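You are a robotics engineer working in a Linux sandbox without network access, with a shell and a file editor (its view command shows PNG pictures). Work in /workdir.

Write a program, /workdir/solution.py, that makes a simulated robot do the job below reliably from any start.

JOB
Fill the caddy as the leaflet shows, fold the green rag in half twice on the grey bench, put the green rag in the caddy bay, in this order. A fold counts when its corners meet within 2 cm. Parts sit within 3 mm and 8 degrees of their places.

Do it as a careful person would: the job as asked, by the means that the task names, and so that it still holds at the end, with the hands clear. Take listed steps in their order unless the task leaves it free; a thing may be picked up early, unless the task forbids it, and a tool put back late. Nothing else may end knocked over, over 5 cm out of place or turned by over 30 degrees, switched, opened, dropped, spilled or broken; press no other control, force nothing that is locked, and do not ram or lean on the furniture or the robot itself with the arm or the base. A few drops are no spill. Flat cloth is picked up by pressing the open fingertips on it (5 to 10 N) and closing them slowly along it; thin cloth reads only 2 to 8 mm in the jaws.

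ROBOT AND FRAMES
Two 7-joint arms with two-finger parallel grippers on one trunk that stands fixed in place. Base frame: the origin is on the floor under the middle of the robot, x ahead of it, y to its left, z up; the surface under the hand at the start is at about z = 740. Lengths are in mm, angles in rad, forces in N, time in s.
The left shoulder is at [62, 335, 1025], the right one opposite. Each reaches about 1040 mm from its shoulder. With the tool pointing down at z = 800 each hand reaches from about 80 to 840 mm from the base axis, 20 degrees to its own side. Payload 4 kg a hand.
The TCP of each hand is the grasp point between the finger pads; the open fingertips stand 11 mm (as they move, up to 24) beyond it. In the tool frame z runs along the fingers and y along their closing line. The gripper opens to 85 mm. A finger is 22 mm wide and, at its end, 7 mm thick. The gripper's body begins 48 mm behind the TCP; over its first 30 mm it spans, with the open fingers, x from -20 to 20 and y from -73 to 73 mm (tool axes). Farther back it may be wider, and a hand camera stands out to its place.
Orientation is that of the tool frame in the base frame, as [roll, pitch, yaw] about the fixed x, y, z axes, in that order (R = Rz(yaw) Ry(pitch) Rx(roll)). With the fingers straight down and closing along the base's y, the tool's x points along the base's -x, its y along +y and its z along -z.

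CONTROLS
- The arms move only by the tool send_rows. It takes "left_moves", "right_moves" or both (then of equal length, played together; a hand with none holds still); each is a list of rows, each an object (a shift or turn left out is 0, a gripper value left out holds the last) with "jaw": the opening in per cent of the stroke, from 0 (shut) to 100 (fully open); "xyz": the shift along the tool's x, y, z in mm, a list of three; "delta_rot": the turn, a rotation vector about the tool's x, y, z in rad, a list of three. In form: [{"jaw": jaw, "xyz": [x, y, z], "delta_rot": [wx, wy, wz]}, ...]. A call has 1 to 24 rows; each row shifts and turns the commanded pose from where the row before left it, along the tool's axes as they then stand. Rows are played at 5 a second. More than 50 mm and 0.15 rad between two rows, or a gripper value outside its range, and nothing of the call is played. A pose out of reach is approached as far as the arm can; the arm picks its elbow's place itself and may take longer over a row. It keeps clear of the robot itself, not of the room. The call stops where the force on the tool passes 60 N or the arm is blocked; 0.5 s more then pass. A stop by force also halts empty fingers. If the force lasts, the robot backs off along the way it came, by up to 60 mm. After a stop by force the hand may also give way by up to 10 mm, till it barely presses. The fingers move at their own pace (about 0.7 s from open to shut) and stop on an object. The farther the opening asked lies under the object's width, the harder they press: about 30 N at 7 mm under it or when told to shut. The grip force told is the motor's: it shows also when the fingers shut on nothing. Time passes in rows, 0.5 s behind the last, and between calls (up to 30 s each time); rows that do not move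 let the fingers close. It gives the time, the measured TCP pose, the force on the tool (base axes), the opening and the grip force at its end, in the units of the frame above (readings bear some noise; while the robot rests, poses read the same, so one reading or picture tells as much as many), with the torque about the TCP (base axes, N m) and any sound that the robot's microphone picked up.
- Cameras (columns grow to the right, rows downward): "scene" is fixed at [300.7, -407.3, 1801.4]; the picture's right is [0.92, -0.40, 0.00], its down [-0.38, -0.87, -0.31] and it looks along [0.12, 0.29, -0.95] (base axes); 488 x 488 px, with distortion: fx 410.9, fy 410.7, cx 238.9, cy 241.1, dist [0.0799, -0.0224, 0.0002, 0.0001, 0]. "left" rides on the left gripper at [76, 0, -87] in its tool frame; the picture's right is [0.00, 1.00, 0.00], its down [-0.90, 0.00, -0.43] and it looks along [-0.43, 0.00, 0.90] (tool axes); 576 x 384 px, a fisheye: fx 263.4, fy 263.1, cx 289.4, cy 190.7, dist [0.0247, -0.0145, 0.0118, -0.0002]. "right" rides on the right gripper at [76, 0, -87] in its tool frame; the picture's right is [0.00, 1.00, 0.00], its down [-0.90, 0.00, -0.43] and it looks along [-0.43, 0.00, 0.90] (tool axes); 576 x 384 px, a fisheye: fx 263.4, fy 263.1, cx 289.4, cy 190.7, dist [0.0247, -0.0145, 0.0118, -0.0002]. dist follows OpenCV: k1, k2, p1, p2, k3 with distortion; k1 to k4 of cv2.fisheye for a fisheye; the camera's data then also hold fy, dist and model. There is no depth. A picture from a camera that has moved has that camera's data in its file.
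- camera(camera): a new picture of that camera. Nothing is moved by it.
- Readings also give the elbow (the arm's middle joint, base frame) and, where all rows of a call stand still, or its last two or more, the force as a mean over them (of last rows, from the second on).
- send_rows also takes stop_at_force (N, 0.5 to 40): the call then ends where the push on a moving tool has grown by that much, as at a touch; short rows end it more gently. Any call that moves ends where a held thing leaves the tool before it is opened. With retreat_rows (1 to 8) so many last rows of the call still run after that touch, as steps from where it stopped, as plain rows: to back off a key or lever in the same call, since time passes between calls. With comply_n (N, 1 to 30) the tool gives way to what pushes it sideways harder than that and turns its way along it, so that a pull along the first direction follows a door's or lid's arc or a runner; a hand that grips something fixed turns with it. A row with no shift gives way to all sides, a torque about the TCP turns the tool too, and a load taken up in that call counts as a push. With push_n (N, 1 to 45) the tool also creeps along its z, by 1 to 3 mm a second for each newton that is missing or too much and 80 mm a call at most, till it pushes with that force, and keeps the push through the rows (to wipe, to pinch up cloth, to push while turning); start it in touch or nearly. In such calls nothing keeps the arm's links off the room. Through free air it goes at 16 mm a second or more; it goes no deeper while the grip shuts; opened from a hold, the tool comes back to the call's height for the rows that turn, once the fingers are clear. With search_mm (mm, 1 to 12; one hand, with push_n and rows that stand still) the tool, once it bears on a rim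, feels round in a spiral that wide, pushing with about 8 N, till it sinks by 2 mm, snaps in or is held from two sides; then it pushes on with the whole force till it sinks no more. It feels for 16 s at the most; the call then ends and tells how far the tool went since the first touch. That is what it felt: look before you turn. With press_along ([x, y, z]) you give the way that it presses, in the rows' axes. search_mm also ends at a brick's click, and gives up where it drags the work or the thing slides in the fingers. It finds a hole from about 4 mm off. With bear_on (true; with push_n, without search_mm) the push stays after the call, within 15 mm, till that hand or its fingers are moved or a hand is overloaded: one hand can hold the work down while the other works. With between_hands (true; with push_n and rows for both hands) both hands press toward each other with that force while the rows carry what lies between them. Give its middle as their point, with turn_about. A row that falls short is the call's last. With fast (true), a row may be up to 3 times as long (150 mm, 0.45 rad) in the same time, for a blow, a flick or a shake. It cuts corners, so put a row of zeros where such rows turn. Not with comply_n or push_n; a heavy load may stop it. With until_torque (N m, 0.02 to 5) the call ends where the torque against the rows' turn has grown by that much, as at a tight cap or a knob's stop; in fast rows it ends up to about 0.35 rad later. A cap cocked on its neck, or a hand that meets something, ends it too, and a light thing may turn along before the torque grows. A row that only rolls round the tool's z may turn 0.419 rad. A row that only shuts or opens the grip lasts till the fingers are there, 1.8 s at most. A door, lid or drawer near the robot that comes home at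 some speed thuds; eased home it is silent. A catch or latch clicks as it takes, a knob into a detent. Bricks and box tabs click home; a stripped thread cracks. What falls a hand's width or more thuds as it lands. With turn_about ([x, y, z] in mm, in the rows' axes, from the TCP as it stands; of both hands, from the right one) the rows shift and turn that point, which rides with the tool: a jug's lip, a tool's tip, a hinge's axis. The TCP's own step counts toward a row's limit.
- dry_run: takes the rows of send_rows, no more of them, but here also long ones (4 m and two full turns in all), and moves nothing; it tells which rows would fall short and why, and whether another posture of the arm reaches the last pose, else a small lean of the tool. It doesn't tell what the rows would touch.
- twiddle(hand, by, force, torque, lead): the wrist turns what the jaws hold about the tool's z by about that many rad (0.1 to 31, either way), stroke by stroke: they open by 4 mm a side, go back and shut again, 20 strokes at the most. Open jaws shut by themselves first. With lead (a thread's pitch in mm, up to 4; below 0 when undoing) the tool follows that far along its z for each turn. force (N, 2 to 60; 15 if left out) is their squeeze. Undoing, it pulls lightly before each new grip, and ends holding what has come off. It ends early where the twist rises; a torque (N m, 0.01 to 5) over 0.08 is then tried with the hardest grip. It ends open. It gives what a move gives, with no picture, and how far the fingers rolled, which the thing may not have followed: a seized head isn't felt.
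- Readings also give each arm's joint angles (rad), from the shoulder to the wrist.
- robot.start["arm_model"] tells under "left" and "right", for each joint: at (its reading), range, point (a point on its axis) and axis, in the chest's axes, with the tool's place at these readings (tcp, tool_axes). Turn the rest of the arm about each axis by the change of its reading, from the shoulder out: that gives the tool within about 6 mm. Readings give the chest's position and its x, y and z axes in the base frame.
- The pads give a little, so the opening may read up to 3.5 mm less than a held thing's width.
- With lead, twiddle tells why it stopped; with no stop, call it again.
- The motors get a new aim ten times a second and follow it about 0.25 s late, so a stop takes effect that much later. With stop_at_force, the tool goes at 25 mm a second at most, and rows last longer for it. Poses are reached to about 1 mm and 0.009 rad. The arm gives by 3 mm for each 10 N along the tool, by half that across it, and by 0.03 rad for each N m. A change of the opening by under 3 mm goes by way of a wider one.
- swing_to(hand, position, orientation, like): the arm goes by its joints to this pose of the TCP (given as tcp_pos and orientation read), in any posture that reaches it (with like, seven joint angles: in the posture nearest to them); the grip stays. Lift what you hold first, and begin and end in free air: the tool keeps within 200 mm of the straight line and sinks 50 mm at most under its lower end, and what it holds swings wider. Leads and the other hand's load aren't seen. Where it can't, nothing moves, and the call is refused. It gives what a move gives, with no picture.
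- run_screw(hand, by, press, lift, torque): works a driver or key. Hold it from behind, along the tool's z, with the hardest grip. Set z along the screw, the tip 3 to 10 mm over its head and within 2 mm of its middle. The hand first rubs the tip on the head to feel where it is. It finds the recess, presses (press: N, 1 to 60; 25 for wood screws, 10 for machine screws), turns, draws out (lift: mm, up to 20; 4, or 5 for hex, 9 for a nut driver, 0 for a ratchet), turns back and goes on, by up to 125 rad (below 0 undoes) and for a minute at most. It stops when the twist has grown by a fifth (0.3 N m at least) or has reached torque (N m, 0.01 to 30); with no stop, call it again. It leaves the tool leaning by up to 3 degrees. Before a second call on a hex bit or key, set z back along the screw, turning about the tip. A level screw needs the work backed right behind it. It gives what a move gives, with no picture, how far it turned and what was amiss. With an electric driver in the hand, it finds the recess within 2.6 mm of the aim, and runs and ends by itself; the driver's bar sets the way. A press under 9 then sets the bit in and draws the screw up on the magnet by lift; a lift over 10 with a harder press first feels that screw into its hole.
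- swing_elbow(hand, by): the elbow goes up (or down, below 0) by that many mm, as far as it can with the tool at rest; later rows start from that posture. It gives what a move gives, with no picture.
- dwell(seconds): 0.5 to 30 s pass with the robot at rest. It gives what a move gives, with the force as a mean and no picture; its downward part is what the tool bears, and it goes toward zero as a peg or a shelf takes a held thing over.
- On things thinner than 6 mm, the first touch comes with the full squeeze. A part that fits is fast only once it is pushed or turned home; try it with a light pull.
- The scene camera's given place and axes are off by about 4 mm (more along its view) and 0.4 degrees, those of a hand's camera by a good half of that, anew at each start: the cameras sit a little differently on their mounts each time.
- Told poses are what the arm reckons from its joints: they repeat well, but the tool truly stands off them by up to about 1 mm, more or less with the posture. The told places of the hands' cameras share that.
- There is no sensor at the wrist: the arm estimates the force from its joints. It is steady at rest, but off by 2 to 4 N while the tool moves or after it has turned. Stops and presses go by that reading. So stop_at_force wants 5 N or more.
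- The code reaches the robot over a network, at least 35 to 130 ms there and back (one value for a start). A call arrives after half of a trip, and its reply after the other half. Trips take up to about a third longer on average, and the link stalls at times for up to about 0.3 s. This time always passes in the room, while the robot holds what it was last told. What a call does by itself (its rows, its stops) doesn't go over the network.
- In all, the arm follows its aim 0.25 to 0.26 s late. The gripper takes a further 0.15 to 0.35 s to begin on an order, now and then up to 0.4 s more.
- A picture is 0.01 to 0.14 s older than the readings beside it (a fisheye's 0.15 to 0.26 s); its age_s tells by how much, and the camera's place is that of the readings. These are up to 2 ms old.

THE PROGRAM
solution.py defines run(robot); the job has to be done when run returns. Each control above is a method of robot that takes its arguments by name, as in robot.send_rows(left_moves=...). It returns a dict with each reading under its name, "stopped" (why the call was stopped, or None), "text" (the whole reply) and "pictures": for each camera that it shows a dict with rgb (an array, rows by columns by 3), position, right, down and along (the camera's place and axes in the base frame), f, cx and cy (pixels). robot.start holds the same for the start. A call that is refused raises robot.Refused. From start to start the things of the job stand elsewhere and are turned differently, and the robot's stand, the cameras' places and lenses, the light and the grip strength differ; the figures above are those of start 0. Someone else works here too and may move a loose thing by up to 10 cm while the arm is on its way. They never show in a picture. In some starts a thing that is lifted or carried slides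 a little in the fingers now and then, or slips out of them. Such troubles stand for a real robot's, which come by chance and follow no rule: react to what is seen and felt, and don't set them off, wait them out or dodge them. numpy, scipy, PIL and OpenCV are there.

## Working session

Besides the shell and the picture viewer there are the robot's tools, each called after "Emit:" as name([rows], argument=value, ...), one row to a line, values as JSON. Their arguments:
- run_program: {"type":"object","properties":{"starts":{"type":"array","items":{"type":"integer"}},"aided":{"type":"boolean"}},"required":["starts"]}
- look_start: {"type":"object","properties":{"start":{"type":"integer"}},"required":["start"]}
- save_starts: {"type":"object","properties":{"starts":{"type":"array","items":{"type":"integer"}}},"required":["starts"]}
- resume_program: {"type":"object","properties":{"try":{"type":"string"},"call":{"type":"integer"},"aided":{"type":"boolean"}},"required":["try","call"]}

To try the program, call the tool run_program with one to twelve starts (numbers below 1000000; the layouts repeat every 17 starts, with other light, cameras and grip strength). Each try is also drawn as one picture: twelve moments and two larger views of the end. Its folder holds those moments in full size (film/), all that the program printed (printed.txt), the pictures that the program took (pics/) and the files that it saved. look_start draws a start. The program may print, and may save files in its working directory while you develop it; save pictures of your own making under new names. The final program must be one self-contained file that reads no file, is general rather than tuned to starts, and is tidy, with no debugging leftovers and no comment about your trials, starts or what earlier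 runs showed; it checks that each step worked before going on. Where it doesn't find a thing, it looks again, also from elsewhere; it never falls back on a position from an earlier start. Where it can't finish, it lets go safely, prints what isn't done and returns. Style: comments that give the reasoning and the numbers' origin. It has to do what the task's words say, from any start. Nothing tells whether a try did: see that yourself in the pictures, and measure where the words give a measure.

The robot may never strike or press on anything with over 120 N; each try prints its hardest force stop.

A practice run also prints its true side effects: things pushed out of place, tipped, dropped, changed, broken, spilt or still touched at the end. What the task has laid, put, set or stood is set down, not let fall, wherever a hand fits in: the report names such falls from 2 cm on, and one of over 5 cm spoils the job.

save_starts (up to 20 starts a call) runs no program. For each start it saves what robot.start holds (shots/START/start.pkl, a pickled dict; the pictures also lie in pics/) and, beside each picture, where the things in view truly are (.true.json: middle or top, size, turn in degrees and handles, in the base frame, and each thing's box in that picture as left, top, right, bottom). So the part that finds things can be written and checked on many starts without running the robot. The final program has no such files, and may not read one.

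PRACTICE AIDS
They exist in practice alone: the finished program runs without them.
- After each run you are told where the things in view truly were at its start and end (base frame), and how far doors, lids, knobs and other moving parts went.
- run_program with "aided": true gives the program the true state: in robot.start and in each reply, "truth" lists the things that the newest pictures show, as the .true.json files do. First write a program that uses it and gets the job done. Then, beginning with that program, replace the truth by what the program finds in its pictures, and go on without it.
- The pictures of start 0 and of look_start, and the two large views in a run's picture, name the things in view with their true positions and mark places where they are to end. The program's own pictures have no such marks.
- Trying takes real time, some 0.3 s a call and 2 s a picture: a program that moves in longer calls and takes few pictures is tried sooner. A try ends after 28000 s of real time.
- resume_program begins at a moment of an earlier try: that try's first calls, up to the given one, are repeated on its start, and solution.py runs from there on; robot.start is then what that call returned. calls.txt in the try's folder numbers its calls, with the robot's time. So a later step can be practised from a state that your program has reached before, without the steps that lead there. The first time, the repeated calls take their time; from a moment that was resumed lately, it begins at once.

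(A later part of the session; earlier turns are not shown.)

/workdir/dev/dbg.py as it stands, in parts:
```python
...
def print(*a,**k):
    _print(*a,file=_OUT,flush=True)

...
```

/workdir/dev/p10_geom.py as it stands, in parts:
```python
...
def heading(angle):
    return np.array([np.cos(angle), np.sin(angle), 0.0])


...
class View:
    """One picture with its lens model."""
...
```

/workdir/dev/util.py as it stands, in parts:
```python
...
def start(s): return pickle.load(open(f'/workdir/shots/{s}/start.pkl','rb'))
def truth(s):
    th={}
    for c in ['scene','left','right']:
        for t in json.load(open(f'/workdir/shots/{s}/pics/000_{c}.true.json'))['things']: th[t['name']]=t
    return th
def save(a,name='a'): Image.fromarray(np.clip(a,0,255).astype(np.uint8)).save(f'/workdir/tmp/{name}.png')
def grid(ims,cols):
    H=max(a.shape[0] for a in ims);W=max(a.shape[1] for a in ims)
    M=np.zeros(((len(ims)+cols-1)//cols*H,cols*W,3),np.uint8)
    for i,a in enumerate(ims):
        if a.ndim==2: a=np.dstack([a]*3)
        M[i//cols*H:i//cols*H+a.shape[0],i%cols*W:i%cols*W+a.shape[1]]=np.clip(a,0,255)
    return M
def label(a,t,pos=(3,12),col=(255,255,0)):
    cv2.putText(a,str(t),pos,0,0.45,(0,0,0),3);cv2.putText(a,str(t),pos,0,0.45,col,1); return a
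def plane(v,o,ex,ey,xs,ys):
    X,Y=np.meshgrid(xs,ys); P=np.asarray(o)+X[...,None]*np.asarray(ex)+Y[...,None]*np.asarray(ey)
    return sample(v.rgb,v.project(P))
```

```bash
cd /workdir && cat dev/p20_motion.py dev/dbg.py dev/ex.py dev/mk.sh dev/util.py dev/mont.py dev/lg.py
```

```text
# ------------------------------------------------------------------ motion

class Trouble(Exception):
    """A step went wrong in a way that calls for a new look and a new try."""


def split_pose(R):
    """Tool axes as (level rotation vector that tips the tool, camera side)."""
    axis = np.cross(-UP, R[:, 2])
    tip = unit(axis) * np.arctan2(norm(axis), -R[2, 2])
    return tip, angle_of(turn(-tip) @ R[:, 0])


def join_pose(tip, side):
    return turn(tip) @ tool_down(side)


class Goal:
    """A place that a hand passes, with the speed (mm/s) of the way there."""

    def __init__(self, p, R=None, jaw=None, speed=220.0):
        self.p, self.R, self.jaw, self.speed = np.array(p, float), R, jaw, speed


class Hand:
    STROKE = 85.0

    def __init__(self, rig, name):
        self.rig, self.name = rig, name
        start = rig.robot.start
        self.arm = Arm(start["arm_model"][name], np.array(start["chest position"]),
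                       start["chest axes"])
        self.shoulder = self.arm.points[0]

    def _read(self, key):
        return np.array(self.rig.readings[f"{self.name}_{key}"], float)

    p = property(lambda self: self._read("tcp_pos"))
    q = property(lambda self: self._read("joint angles"))
    force = property(lambda self: self._read("force"))
    width = property(lambda self: float(self._read("gripper_width")))
    R = property(lambda self: Rotation.from_euler("xyz", self._read("orientation")).as_matrix())

    def bearing(self, p):
        return angle_of(np.asarray(p) - self.shoulder)

    def posture(self, p, R):
        """The elbow-up joint angles for a pose, or None if it is out of reach."""
        wrist = p - 310 * R[:, 2]  # the last two joints meet 310 mm behind the TCP
        if norm(wrist - self.arm.points[1]) > 722:  # 420 + 314 mm of arm, a little bent
            return None
        seed = [self.arm.axes[0, 2] * self.bearing(wrist), 0.6, 0.0, 1.3, 0.0, 1.2, 0.0]
        _, axes, _, joint_axes = self.arm.forward(seed)
        seed[6] = np.sign(joint_axes[6, 2]) * wrap(split_pose(R)[1] - split_pose(axes)[1])
        return self.arm.solve(p, R, seed, upright=0.5)

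    def side_now(self):
        """The camera side, counted on the branch that the last joint is on."""
        q = self.q
        _, R, _, axes = self.arm.forward(np.append(q[:6], 0.0))
        mid = self.bearing(self.p) + wrap(split_pose(R)[1] - self.bearing(self.p))
        guess = mid - q[6] * float(axes[6] @ R[:, 2])
        return guess + wrap(split_pose(self.R)[1] - guess)

    def legs(self, goals):
        """Start and end of each leg as (place, tip, side).

        Turns go round the way that keeps the last joint off its stops, which
        lie where the camera faces the shoulder.
        """
        last = (self.p, split_pose(self.R)[0], self.side_now())
        out = []
        for goal in goals:
            tip, side = last[1:]
            if goal.R is not None:
                tip, side = split_pose(goal.R)
                mid = self.bearing(goal.p - 310 * goal.R[:, 2])
                near = last[2] + wrap(side - last[2])
                side = near if abs(near - last[2]) < 0.3 else mid + wrap(side - mid)
            out.append((last, (goal.p, tip, side)))
            last = out[-1][1]
        return out

    def go(self, *goals, **options):
        return self.rig.go({self: goals}, **options)

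    def grip(self, width):
        return self.rig.send({self: [{"jaw": 100 * width / self.STROKE}]})

    def settle(self, p, R, within=0.4):
        """Take out the millimetre or so by which a move misses its aim."""
        for _ in range(3):
            if norm(self.p - p) < within and norm(rotvec_of(self.R.T @ R)) < 0.006:
                break
            self.go(Goal(p, R))

    def look(self):
        return self.rig.look(self.name)


class Rig:
    """The robot: both hands, the latest readings and the pictures."""

    def __init__(self, robot):
        self.robot = robot
        self.readings = dict(robot.start)
        self.left, self.right = Hand(self, "left"), Hand(self, "right")

    def call(self, control, **arguments):
        try:
            reply = getattr(self.robot, control)(**arguments)
        except self.robot.Refused as refusal:
            raise Trouble(f"{control} was refused: {refusal}") from None
        self.readings.update(reply)
        return reply

    def look(self, camera):
        return View(self.call("camera", camera=camera)["pictures"][camera])

    def wait(self, seconds):
        self.call("dwell", seconds=seconds)

    def send(self, rows, **options):
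        """Play rows, 24 to a call; gives the reason of a stop, or None."""
        for i in range(0, max(map(len, rows.values())), 24):
            moves = {hand.name + "_moves": r[i:i + 24] for hand, r in rows.items()}
            stopped = self.call("send_rows", **moves, **options)["stopped"]
            if stopped:
                return stopped
        return None

    def go(self, plan, **options):
        """Lead one or both hands through their goals, leg by leg in step."""
        legs = {hand: hand.legs(goals) for hand, goals in plan.items()}
        rows = {hand: [] for hand in plan}
        for i in range(len(next(iter(plan.values())))):
            count = 1
            for hand, goals in plan.items():
                a, b = legs[hand][i]
                turning = np.hypot(norm(b[1] - a[1]), b[2] - a[2])
                step = min(goals[i].speed / 5, 48.0)  # 5 rows a second, 50 mm and 0.15 rad a row
                count = max(count, int(np.ceil(max(norm(b[0] - a[0]) / step, turning / 0.125))))
            for hand, goals in plan.items():
                a, b = legs[hand][i]
                R = join_pose(a[1], a[2])
                for k in range(1, count + 1):
                    t = k / count
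                    after = join_pose(a[1] + t * (b[1] - a[1]), a[2] + t * (b[2] - a[2]))
                    row = {"xyz": (R.T @ (b[0] - a[0]) / count).tolist(),
                           "delta_rot": rotvec_of(R.T @ after).tolist()}
                    if k == 1 and goals[i].jaw is not None:
                        row["jaw"] = 100 * goals[i].jaw / Hand.STROKE
                    rows[hand].append(row)
                    R = after
        return self.send(rows, **options)


# ---- development hooks (not part of the final program)
import time as _time, pickle as _pickle, json as _json
_T0=_time.time()
np.set_printoptions(precision=1,suppress=True,linewidth=200)
_N=[0]
_TRUTH={}
_oldcall=Rig.call
_LOG=open('log.jsonl','w')
_OUT=open('out.txt','w')
_print=print
def print(*a,**k):
    _print(*a,file=_OUT,flush=True)

def _call(self,control,**a):
    _N[0]+=1
    rep=_oldcall(self,control,**a)
    for t in rep.get('truth') or []: _TRUTH[t['name']]=t
    if rep.get('stopped') and 'as was asked' not in rep['stopped']: print(f'   [call {_N[0]}] STOP',rep['stopped'][:200])
    if control=='send_rows':
        extra=[k+': '+str(v) for k,v in rep.items() if not k.startswith(('left_','right_','chest','truth','pictures','text','stopped','clock')) and 'joints allow' not in k and not k.startswith('stop')]
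        if extra: print(f'   [call {_N[0]}]',[e[:200] for e in extra])
    rec={k:v for k,v in rep.items() if k not in('pictures','text')}
    rec['n']=_N[0]; rec['control']=control; rec['real']=round(_time.time()-_T0,1)
    rec['args']={k:v for k,v in a.items() if not k.endswith('_moves')}
    if control=='camera': rec['pos']=[float(x) for x in rep['pictures'][a['camera']]['position']]
    _LOG.write(_json.dumps(rec,default=str)+'\n'); _LOG.flush()
    return rep
Rig.call=_call
def T(rig,name):
    for t in rig.readings.get('truth') or []: _TRUTH[t['name']]=t
    return _TRUTH.get(name)
def note(rig,*a):
    print(f"[{_N[0]} t={rig.readings['clock']} r={_time.time()-_T0:.0f}]",*a)
def corners(rig):
    t=T(rig,'green rag'); return np.array(t['own_corners']) if t else None
def ragnote(rig,tag):
    t=T(rig,'green rag')
    note(rig,tag,'L',rig.left.p,rig.left.width,'R',rig.right.p,rig.right.width,t and (np.array(t['own_corners']).astype(int).tolist(),t['lies_open'],t['top_z']))
def snap(rig,cam,name):
    rep=rig.call('camera',camera=cam)
    _pickle.dump((rep['pictures'][cam],rep.get('truth')),open(name+'.pkl','wb'))
    return View(rep['pictures'][cam])
def prep(rig):
    hs=(rig.left,rig.right)
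    rig.go({h:[Goal(at_height(h.p,max(h.p[2],1080)),tool_down(h.bearing(h.p)))] for h in hs})
    for h in hs:
        q=h.posture(h.p,h.R)
        if np.abs(q-h.q).max()>0.8: rig.call('swing_to',hand=h.name,position=h.p.tolist(),orientation=h._read('orientation').tolist(),like=q.tolist())
def tipoff(w):
    return np.interp(w,[0,20,42,65,85],[24.5,24,22.5,18,11])
def pinch(rig,h,p,R,w=48,push=6):
    # p: place of the fingertips' middle on the bench
    z=R[:,2]
    tcp=at_height(p,740+3+11*abs(R[2,0]))-z*tipoff(w)
    h.go(Goal(tcp+UP*70,R,jaw=w),Goal(tcp+UP*10,R),Goal(tcp+UP*2,R,speed=50))
    js=[w,w]+list(np.linspace(w,0,9)[1:])+[0,0]
    rig.send({h:[{'jaw':100*j/85} for j in js]},push_n=push,press_along=(R.T@-UP).tolist())
    ragnote(rig,'pinched '+h.name)
def toward(h,p,tilt,side):
    # tool with wrist tipped toward the shoulder
    b=h.bearing(p)
    return join_pose(-heading(b+np.pi/2)*tilt,side)
def cornerframe(v,c,r=35):
    xs=np.arange(-60,61,1.0); X,Y=np.meshgrid(xs,xs)
    P=np.dstack([X+c[0],Y+c[1],X*0+741]); im=sample(v.rgb,v.project(P)).astype(float)
    m=(im[...,1]>im[...,0]*1.12)&(np.hypot(X,Y)<r)
    return np.arctan2(Y[m].mean(),X[m].mean())
def both(rig,*pairs,**kw):
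    return rig.go({rig.left:[p[0] for p in pairs],rig.right:[p[1] for p in pairs]},**kw)
def tipgoal(p,R,speed=150,jaw=None): return Goal(np.array(p,float)-24*R[:,2],R,speed=speed,jaw=jaw)
BENCH={0:(725,-20),1:(775,-70),2:(775,-70),3:(675,-170),4:(625,-20),5:(775,-170),6:(775,-70),7:(725,-120),8:(775,-120),9:(725,-120),10:(675,-220),11:(775,-120),12:(725,-70),13:(625,-70),14:(775,-170),15:(775,-70),16:(775,-120)}
def area(rig):
    b=T(rig,'grey bench')
    if b is None:
        rig.left.go(Goal([450,250,1100],tool_down(0))); rig.left.look(); rig.wait(0.5); b=T(rig,'grey bench')
    c=T(rig,'paint caddy'); a=np.radians(c['yaw'])
    ymax=c['centre'][1]+165*abs(np.sin(a))+105*abs(np.cos(a))
    top=b['top'] if b else [725,-120]
    return top[0]-415,ymax,top[1]+620
#!/bin/bash
cd /workdir/dev; cat "$@" > ../solution.py; python3 -c "import ast;ast.parse(open('/workdir/solution.py').read())"
import sys,json,pickle,glob,os
sys.path.insert(0,'/workdir/dev')
from p10_geom import *
from PIL import Image
def loadpic(path):
    path=path.replace('.png','').replace('.json','')
    d=json.load(open(path+'.json')); d['rgb']=np.array(Image.open(path+'.png').convert('RGB')); return d
def start(s): return pickle.load(open(f'/workdir/shots/{s}/start.pkl','rb'))
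def truth(s):
    th={}
    for c in ['scene','left','right']:
        for t in json.load(open(f'/workdir/shots/{s}/pics/000_{c}.true.json'))['things']: th[t['name']]=t
    return th
def save(a,name='a'): Image.fromarray(np.clip(a,0,255).astype(np.uint8)).save(f'/workdir/tmp/{name}.png')
def grid(ims,cols):
    H=max(a.shape[0] for a in ims);W=max(a.shape[1] for a in ims)
    M=np.zeros(((len(ims)+cols-1)//cols*H,cols*W,3),np.uint8)
    for i,a in enumerate(ims):
        if a.ndim==2: a=np.dstack([a]*3)
        M[i//cols*H:i//cols*H+a.shape[0],i%cols*W:i%cols*W+a.shape[1]]=np.clip(a,0,255)
    return M
def label(a,t,pos=(3,12),col=(255,255,0)):
    cv2.putText(a,str(t),pos,0,0.45,(0,0,0),3);cv2.putText(a,str(t),pos,0,0.45,col,1); return a
def plane(v,o,ex,ey,xs,ys):
    X,Y=np.meshgrid(xs,ys); P=np.asarray(o)+X[...,None]*np.asarray(ex)+Y[...,None]*np.asarray(ey)
    return sample(v.rgb,v.project(P))
import sys,pickle,numpy as np,cv2
from PIL import Image
# usage: mont.py out cols scale files...
out,cols,sc=sys.argv[1],int(sys.argv[2]),float(sys.argv[3])
ims=[]
for f in sys.argv[4:]:
    a=pickle.load(open(f,'rb'))[0]['rgb'] if f.endswith('.pkl') else np.array(Image.open(f).convert('RGB'))
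    a=cv2.resize(a,None,fx=sc,fy=sc,interpolation=cv2.INTER_CUBIC if sc>1 else cv2.INTER_AREA)
    lab='/'.join(f.split('/')[-3:]).replace('runs/','').replace('pics/','')
    cv2.putText(a,lab,(3,12),0,0.42,(0,0,0),3);cv2.putText(a,lab,(3,12),0,0.42,(255,255,0),1)
    ims.append(a)
H=max(a.shape[0] for a in ims);W=max(a.shape[1] for a in ims)
rows=(len(ims)+cols-1)//cols
M=np.zeros((rows*H,cols*W,3),np.uint8)
for i,a in enumerate(ims): M[i//cols*H:i//cols*H+a.shape[0],i%cols*W:i%cols*W+a.shape[1]]=a
Image.fromarray(M).save(out)
import sys,json
d=sys.argv[1]; a=int(sys.argv[2]); b=int(sys.argv[3]); names=sys.argv[4:]
for l in open(f'/workdir/runs/{d}/log.jsonl'):
    r=json.loads(l)
    if a<=r['n']<=b:
        th={t['name']:t for t in r.get('truth') or []}
        s=f"{r['n']} {r['control'][:6]} t={r.get('clock')} "
        for h in ('left','right'):
            if h+'_tcp_pos' in r: s+=f"{h[0]}{[round(x) for x in r[h+'_tcp_pos']]} w{r[h+'_gripper_width']} F{[round(x) for x in r[h+'_force']]} "
        for n in names:
            for k,t in th.items():
                if n in k and 'leaflet' not in k and 'bay' not in k: s+=f"| {n} {[round(x) for x in t['centre']]} {t.get('yaw','')} {t.get('tilt','')} "
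        print(s,(r.get('stopped') or '')[:70])
```

View /workdir/start0/pics/000_scene.png

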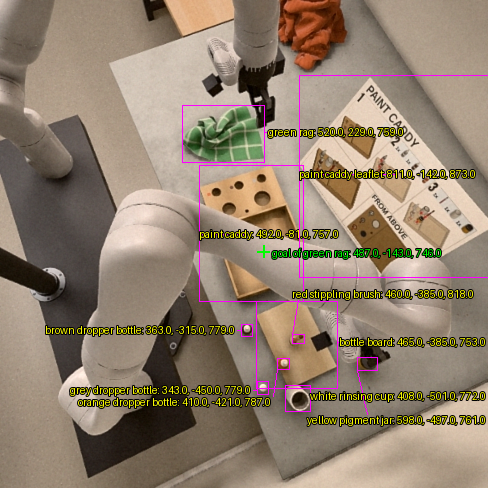

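```bash
cd /workdir && cat dev/e6.py; python3 -c "
import sys; sys.path.insert(0,'dev')
from util import *
t=truth(0)
for k,v in t.items(): print(k, {a:b for a,b in v.items() if a!='name'})
"; ls runs/011_start4 runs/011_start4/film
```

```text
def run(robot):
    rig=Rig(robot); L,R=rig.left,rig.right
    prep(rig)
    R.go(Goal([400,-300,1080],tool_down(0)))
    F,y0,y1=area(rig); yc=(y0+y1)/2; note(rig,F,y0,y1)
    t=T(rig,'green rag'); m=np.array(t['centre'])
    pinch(rig,L,m+np.array([30,10,0]),tool_down(np.pi/2),50)
    def lay(side,xend=F+40,n=400):
        tip=np.array([0,-1.,0])
        Ra=join_pose(tip*0.7,side)
        L.go(tipgoal([xend+n,yc,745+n+30],Ra,220)); rig.wait(1.5); ragnote(rig,'hang')
        L.go(tipgoal([xend+n,yc,745+n-10],Ra),tipgoal([xend+n*0.75,yc,745+n*0.65],Ra),tipgoal([xend+n*0.45,yc,745+n*0.3],Ra),tipgoal([xend+n*0.2,yc,745+n*0.1],Ra),tipgoal([xend,yc,752],Ra))
    def view(name):
        R.go(Goal([F+170,yc-150,1090],join_pose(np.array([1.,-1,0])*0.5,0.6))); snap(rig,'right',name); ragnote(rig,name); R.go(Goal([400,-100,1090],tool_down(0.5)))
    L.go(Goal(L.p+UP*200))
    lay(0.); L.grip(50); L.go(Goal(L.p+UP*100),Goal([F+250,yc,1050],tool_down(0))); v=snap(rig,'left','v0')
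    c=corners(rig); i=int(np.argmax(c[:,0])); d=cornerframe(v,c[i]); p=c[i]+heading(d)*20
    s=wrap(2*(d+np.pi/2))/2
    Rp=tool_down(s)
    if L.posture(at_height(p,765),Rp) is None: Rp=tool_down(np.pi)@turn([0,-0.4,0]); Rp=join_pose(np.array([0,-0.4,0]),0)
    pinch(rig,L,p,Rp,48)
    for k,side in enumerate([-2.2,-0.75,0.75,2.2]):
        L.go(Goal([F+200,yc,1150],tool_down(side)))
        lay(side); view(f'v{k+1}')
paint caddy {'centre': [492.0, -81.0, 757.0], 'size': [330.0, 210.0, 34.0], 'yaw': -95.0, 'tilt': 0, 'foot_top_z': [740.0, 774.0], 'box': [378, 14, 578, 192]}
orange dropper bottle {'centre': [410.0, -421.0, 787.0], 'size': [25.0, 25.0, 78.0], 'yaw': -20.0, 'tilt': 0, 'foot_top_z': [748.0, 826.0], 'box': [267, 24, 291, 49]}
brown dropper bottle {'centre': [363.0, -315.0, 779.0], 'size': [25.0, 25.0, 78.0], 'yaw': 171.0, 'tilt': 0, 'foot_top_z': [740.0, 818.0], 'box': [350, -12, 390, 22]}
grey dropper bottle {'centre': [343.0, -450.0, 779.0], 'size': [25.0, 25.0, 78.0], 'yaw': -26.0, 'tilt': 0, 'foot_top_z': [740.0, 818.0], 'box': [240, -32, 268, 2]}
yellow pigment jar {'centre': [598.0, -497.0, 761.0], 'size': [36.0, 36.0, 42.0], 'yaw': -53.0, 'tilt': 0, 'foot_top_z': [740.0, 782.0], 'box': [211, 165, 242, 199]}
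white rinsing cup {'centre': [408.0, -501.0, 772.0], 'size': [44.0, 44.0, 56.0], 'yaw': 14.0, 'tilt': 13, 'foot_top_z': [739.0, 805.0], 'box': [180, 14, 240, 63]}
red stippling brush {'centre': [460.0, -385.0, 818.0], 'size': [10.0, 10.0, 141.0], 'yaw': -90.0, 'tilt': 0, 'foot_top_z': [748.0, 889.0], 'box': [305, 75, 326, 88]}
green rag {'centre': [520.0, 229.0, 759.0], 'corners': [[433.0, 196.0, 753.0], [611.0, 113.0, 741.0], [628.0, 290.0, 753.0], [469.0, 289.0, 741.0]], 'top_z': 808.0, 'own_corners': [[514.0, 293.0, 763.0], [443.0, 257.0, 745.0], [611.0, 113.0, 741.0], [623.0, 260.0, 741.0]], 'lies_open': 0.35, 'box': [529, 85, 598, 202]}
grey bench {'top': [725.0, -20.0, 740.0], 'size': [1240.0, 830.0], 'yaw': -90.0}
caddy bay {'top': [487.0, -143.0, 746.0], 'size': [192.0, 196.0], 'yaw': -95.0}
bottle board {'centre': [465.0, -385.0, 753.0], 'size': [190.0, 130.0, 26.0], 'yaw': -90.0, 'tilt': 0, 'foot_top_z': [740.0, 766.0], 'box': [230, 34, 391, 134]}
paint caddy leaflet {'centre': [811.0, -142.0, 873.0], 'size': [420.0, 193.0, 265.0], 'yaw': -83.0, 'tilt': 0, 'foot_top_z': [740.0, 1005.0], 'box': [309, 214, 587, 436]}
runs/011_start4:
calls.txt
film
film.png
log.jsonl
out.txt
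pics
printed.txt
solution.py
v0.pkl
v1.pkl
v2.pkl
v3.pkl
v4.pkl

runs/011_start4/film:
00_0s.png
01_11s.png
02_21s.png
03_34s.png
04_53s.png
05_60s.png
06_72s.png
07_78s.png
08_93s.png
09_106s.png
10_111s.png
11_121s.png
```

```bash
cd /workdir && ls runs/010_start0 runs/009_start0 runs/008_start0 runs/011_start0 && cat dev/e5.py && python3 dev/mont.py tmp/m.png 4 0.62 runs/011_start0/v[0-3].pkl runs/011_start3/v[0-3].pkl runs/011_start13/v[0-3].pkl
```

```text
runs/008_start0:
a0.pkl
a1.pkl
a2.pkl
a3.pkl
a4.pkl
a5.pkl
a6.pkl
a7.pkl
a8.pkl
a9.pkl
calls.txt
film
film.png
log.jsonl
out.txt
pics
printed.txt
solution.py

runs/009_start0:
a0.pkl
a1.pkl
a2.pkl
a6.pkl
a7.pkl
a8.pkl
a9.pkl
calls.txt
film
film.png
log.jsonl
out.txt
pics
printed.txt
solution.py

runs/010_start0:
calls.txt
film
film.png
h0.pkl
h1.pkl
h2.pkl
h3.pkl
h4.pkl
h5.pkl
h6.pkl
log.jsonl
out.txt
pics
printed.txt
solution.py

runs/011_start0:
calls.txt
film
film.png
log.jsonl
out.txt
pics
printed.txt
solution.py
v0.pkl
v1.pkl
v2.pkl
v3.pkl
v4.pkl
def run(robot):
    rig=Rig(robot); L,R=rig.left,rig.right
    prep(rig)
    R.go(Goal([400,-300,1080],tool_down(0)))
    t=T(rig,'green rag'); c=corners(rig); m=np.array(t['centre'])
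    i=int(np.argmax([norm((p-m)[:2])-(p[2]-741)*3+(p[1]-m[1])*0.5 for p in c]))
    d=angle_of(m-c[i]); side=wrap(2*(d+np.pi/2))/2
    pinch(rig,L,c[i]+heading(d)*22,tool_down(side),50)
    L.go(Goal(L.p+UP*150),Goal([450,300,1280],tool_down(0))); ragnote(rig,f'hang {i}')
    for k in range(10):
        rig.wait(0.5); note(rig,(corners(rig)-L.p).astype(int).tolist())
    Rh=np.column_stack([UP,np.cross([0,1,0],UP),[0,1,0]])@turn([0,0.2,0])
    Rh=join_pose(np.array([1.,0,0])*np.radians(100),np.pi/2)
    note(rig,Rh,R.posture(np.array([450,50,1080.]),Rh))
    R.go(Goal([450,50,1080],Rh)); note(rig,R.q,R.p)
    for k in range(-3,4):
        L.go(Goal([450,300,1280],tool_down(k*np.pi/4))); rig.wait(1.5); snap(rig,'right',f'h{k+3}'); note(rig,(corners(rig)-L.p).astype(int).tolist())
```

View /workdir/tmp/m.png

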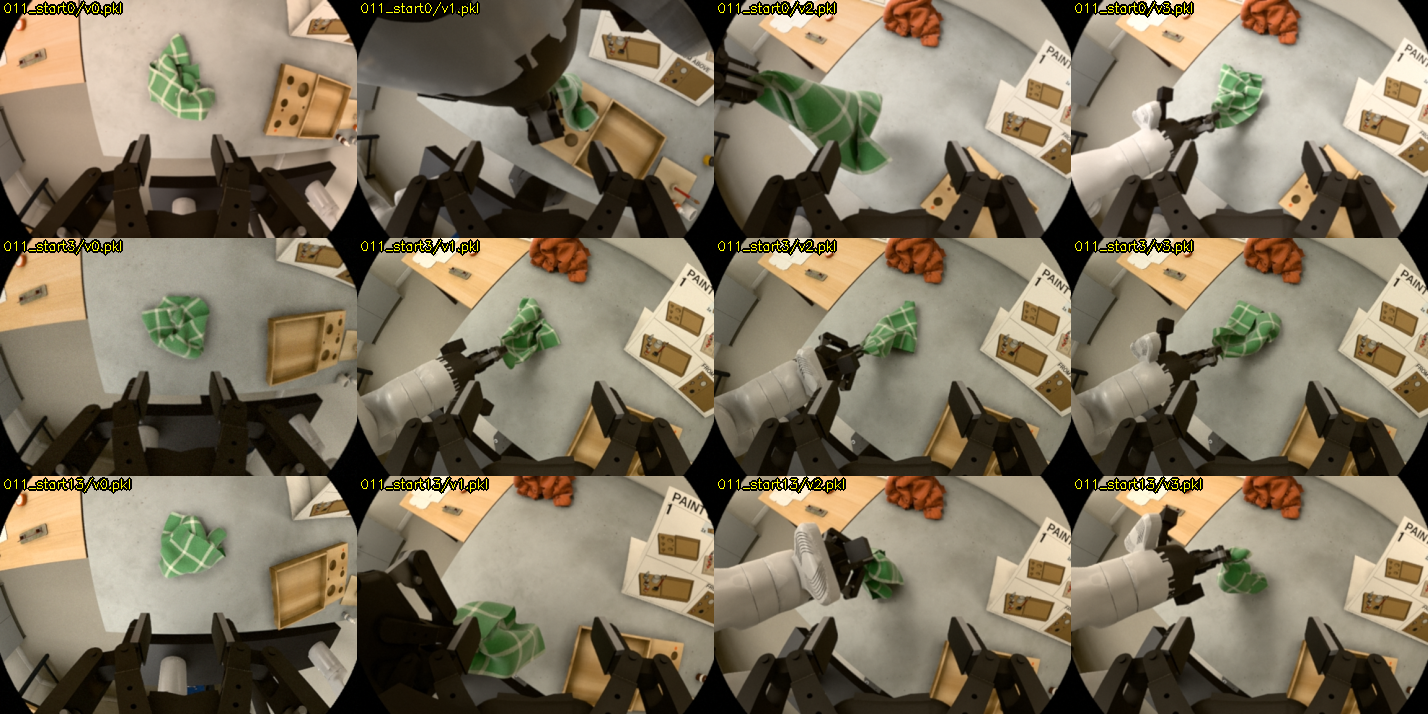

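```bash
cd /workdir && python3 - <<'E'
import sys; sys.path.insert(0,'dev')
from util import *
ims=[]
for r in ['010_start0','010_start1','010_start7']:
    for k in range(7):
        p,t=pickle.load(open(f'runs/{r}/h{k}.pkl','rb')); v=View(p)
        im=plane(v,[450,300,1280],[1,0,0],[0,0,-1],np.arange(-130,130,1.25),np.arange(-10,430,1.25)).copy()
        th={x['name']:x for x in t}
        if 'green rag' in th:
            for i,c in enumerate(th['green rag']['own_corners']):
                d=np.array(c)-v.pos; q=v.pos+d*(300-v.pos[1])/d[1]
                u=(int((q[0]-450+130)/1.25),int((1280-q[2]+10)/1.25)); cv2.circle(im,u,4,(255,0,0),1); label(im,i,u)
        ims.append(im)
save(grid(ims,7),'m')
E
```

```text
(no output)
```

View /workdir/tmp/m.png

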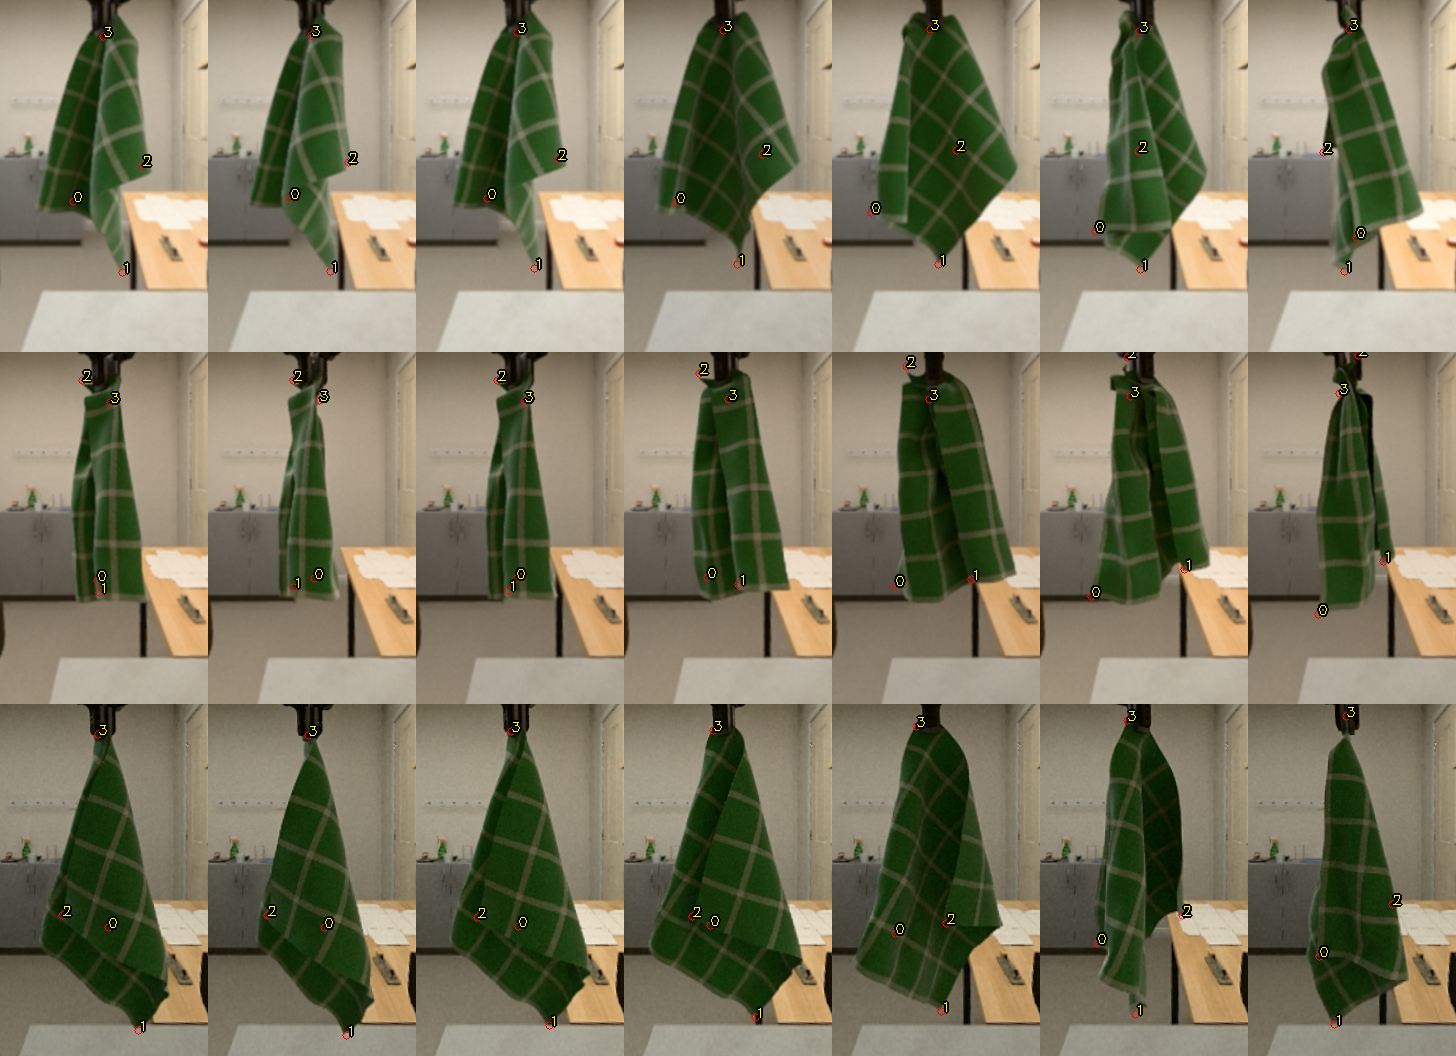

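```bash
cd /workdir && python3 - <<'E'
import sys; sys.path.insert(0,'dev')
from util import *
BENCH={0:(725,-20),1:(775,-70),2:(775,-70),3:(675,-170),4:(625,-20),5:(775,-170),6:(775,-70),7:(725,-120),8:(775,-120),9:(725,-120),10:(675,-220),11:(775,-120),12:(725,-70),13:(625,-70),14:(775,-170),15:(775,-70),16:(775,-120)}
ims=[]
for s in range(17):
    t=truth(s); b=BENCH[s]; F=b[0]-415; y1=b[1]+620
    c=t.get('paint caddy'); l=t.get('paint caddy leaflet'); r=t.get('green rag')
    def box(c):
        a=np.radians(c['yaw']); ex=heading(a); ey=heading(a+np.pi/2)
        return np.array([np.array(c['centre'])+i*ex*c['size'][0]/2+j*ey*c['size'][1]/2 for i,j in [(1,1),(1,-1),(-1,-1),(-1,1)]])
    im=np.full((300,330,3),40,np.uint8)
    px=lambda p:(int(165-(p[1]+30)/4.4),int(290-p[0]/4.4))
    cv2.rectangle(im,px([F,y1]),px([F+830,y1-1240]),(150,150,150),-1)
    for o,col in((c,(200,150,60)),(l,(255,255,255)),(t.get('bottle board'),(220,180,120))):
        if o: cv2.fillPoly(im,[np.array([px(p) for p in box(o)])],col)
    if r: cv2.fillPoly(im,[np.array([px(p) for p in r['corners']])],(40,160,40))
    for k,o in t.items():
        if any(w in k for w in('bottle','jar','cup','brush')) and 'board' not in k: cv2.circle(im,px(o['centre']),3,(255,0,0),-1)
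    for rad in (720,870): cv2.circle(im,px([62,-335]),int(rad/4.4),(0,200,255),1)
    cv2.circle(im,px([62,335]),int(720/4.4),(255,0,255),1)
    label(im,s); ims.append(im)
    B=box(c); i=np.argmax(B[:,1]); LB=box(l) if l else None
    print(s,'F',F,'y1',y1,'caddy top',B[i,:2].round(),'width',round(y1-B[i,1]),'leaflet left',None if l is None else LB[np.argsort(-LB[:,1])[:2],:2].round().tolist(), 'rag',r and r['centre'], r and r['lies_open'])
save(grid(ims,5),'m')
E
```

```text
0 F 310 y1 600 caddy top [402.  93.] width 507 leaflet left [[881.0, 78.0], [690.0, 55.0]] rag [520.0, 229.0, 759.0] 0.35
1 F 360 y1 550 caddy top [504. 104.] width 446 leaflet left [[932.0, 37.0], [741.0, 3.0]] rag [531.0, 202.0, 760.0] 0.21
2 F 360 y1 550 caddy top [614. 214.] width 336 leaflet left [[893.0, 60.0], [710.0, -3.0]] rag [517.0, 232.0, 771.0] 0.21
3 F 260 y1 450 caddy top [506. -35.] width 485 leaflet left [[858.0, -44.0], [666.0, -44.0]] rag [492.0, 45.0, 761.0] 0.24
4 F 210 y1 600 caddy top [342. 149.] width 451 leaflet left [[627.0, 100.0], [819.0, 80.0]] rag [429.0, 209.0, 768.0] 0.2
5 F 360 y1 450 caddy top [427. -11.] width 461 leaflet left None rag [534.0, 106.0, 768.0] 0.21
6 F 360 y1 550 caddy top [467.  59.] width 491 leaflet left [[788.0, 39.0], [979.0, 5.0]] rag [518.0, 212.0, 764.0] 0.24
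7 F 310 y1 500 caddy top [448.  27.] width 473 leaflet left None rag [503.0, 131.0, 761.0] 0.22
8 F 360 y1 500 caddy top [496.  39.] width 461 leaflet left [[774.0, -18.0], [966.0, -35.0]] rag [505.0, 169.0, 763.0] 0.2
9 F 310 y1 500 caddy top [574.  16.] width 484 leaflet left [[821.0, -1.0], [628.0, -14.0]] rag [528.0, 107.0, 758.0] 0.34
10 F 260 y1 400 caddy top [541. -33.] width 433 leaflet left [[844.0, -115.0], [651.0, -128.0]] rag [450.0, 39.0, 764.0] 0.19
11 F 360 y1 500 caddy top [457.  82.] width 418 leaflet left None rag [552.0, 155.0, 762.0] 0.24
12 F 310 y1 550 caddy top [440.  95.] width 455 leaflet left [[690.0, 56.0], [883.0, 50.0]] rag [503.0, 232.0, 765.0] 0.21
13 F 210 y1 550 caddy top [425.  59.] width 491 leaflet left [[753.0, 48.0], [566.0, 1.0]] rag [415.0, 176.0, 764.0] 0.19
14 F 360 y1 450 caddy top [410. -28.] width 478 leaflet left None rag [501.0, 127.0, 763.0] 0.21
15 F 360 y1 550 caddy top [369. -19.] width 569 leaflet left [[950.0, 16.0], [756.0, 16.0]] rag [539.0, 184.0, 759.0] 0.25
16 F 360 y1 500 caddy top [463.  18.] width 482 leaflet left None rag [552.0, 158.0, 764.0] 0.23
```

View /workdir/tmp/m.png

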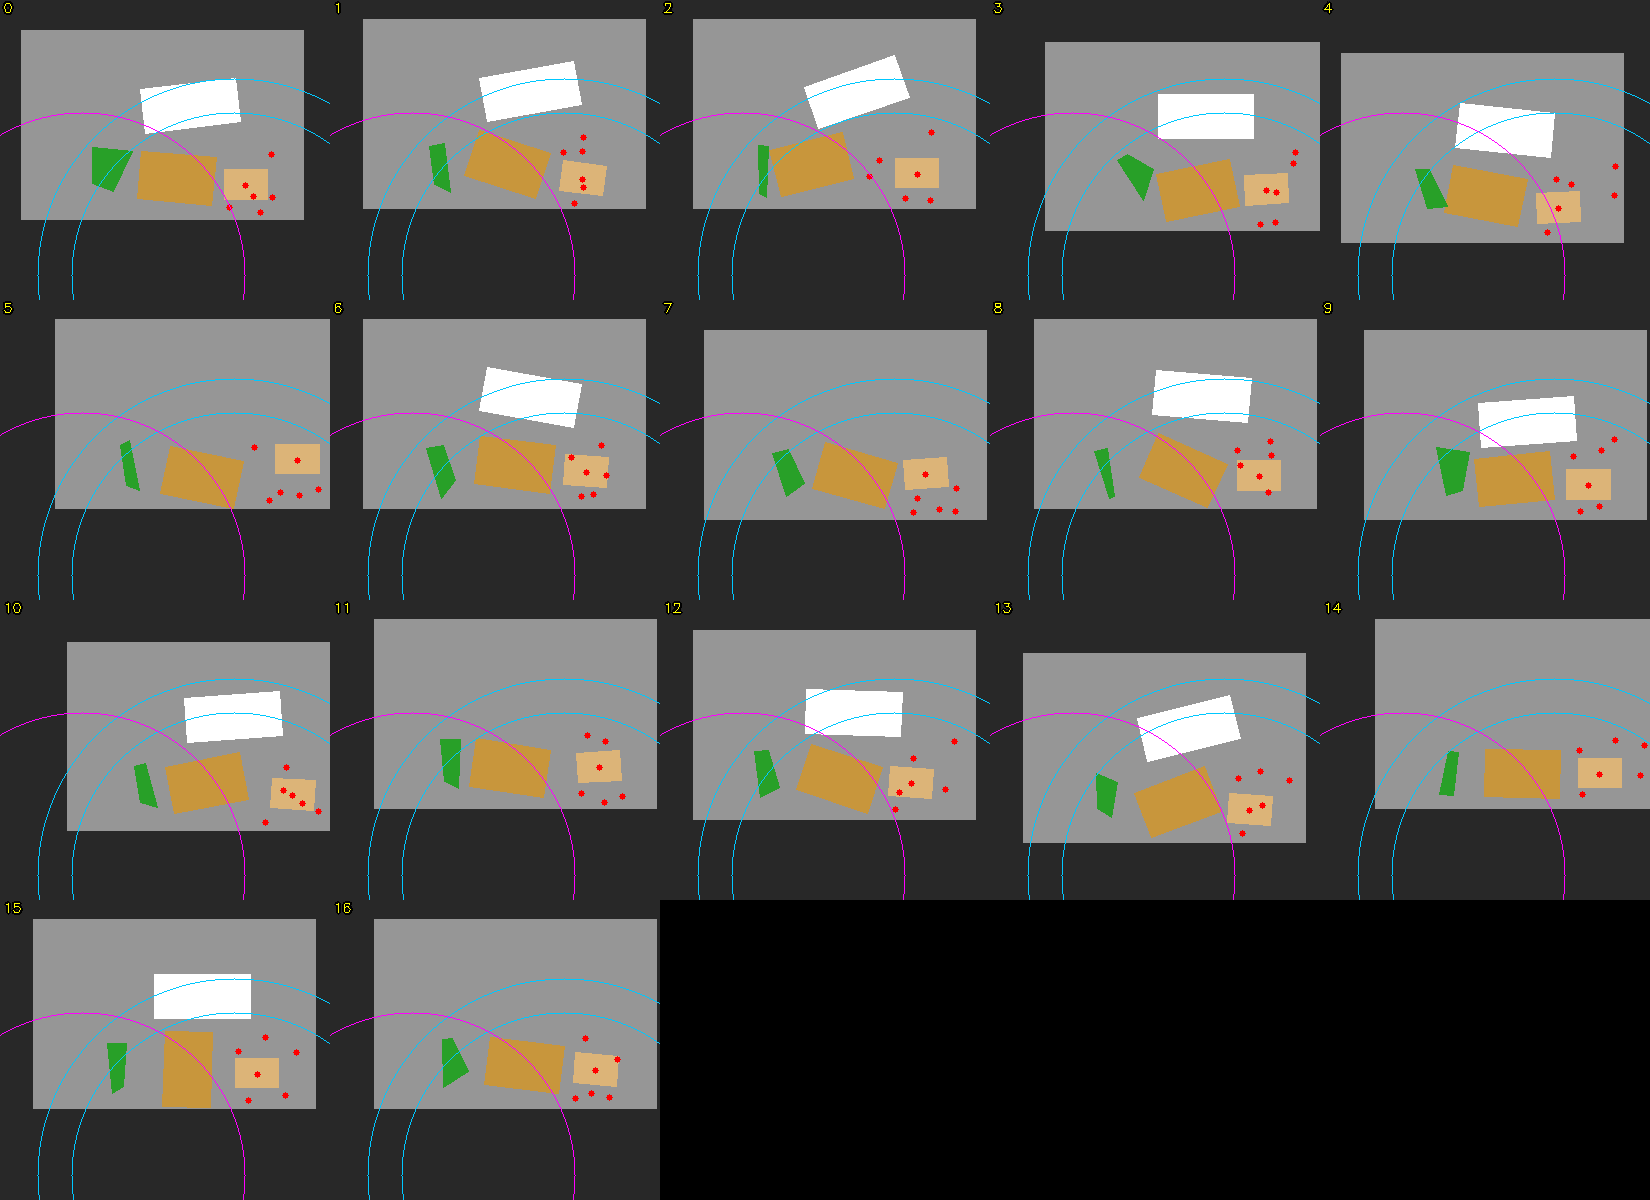

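```bash
cd /workdir && python3 - <<'E'
import sys; sys.path.insert(0,'dev')
from util import *
ims=[]
files=glob.glob('runs/011_start*/v0.pkl')+['runs/008_start0/a5.pkl','runs/009_start0/a8.pkl']
pics=[pickle.load(open(f,'rb'))[0] for f in files]+[start(s)['pictures']['left'] for s in (1,2,5,6,9,12)]
for p in pics:
    a=p['rgb'].astype(np.float32)+4
    g=np.log(a[...,1])-0.5*(np.log(a[...,0])+np.log(a[...,2]))
    ims.append(np.hstack([p['rgb'][:260,100:476],np.dstack([np.clip(g*400+60,0,255)]*3)[:260,100:476]]))
save(grid(ims,2),'m')
E
```

```text
(no output)
```

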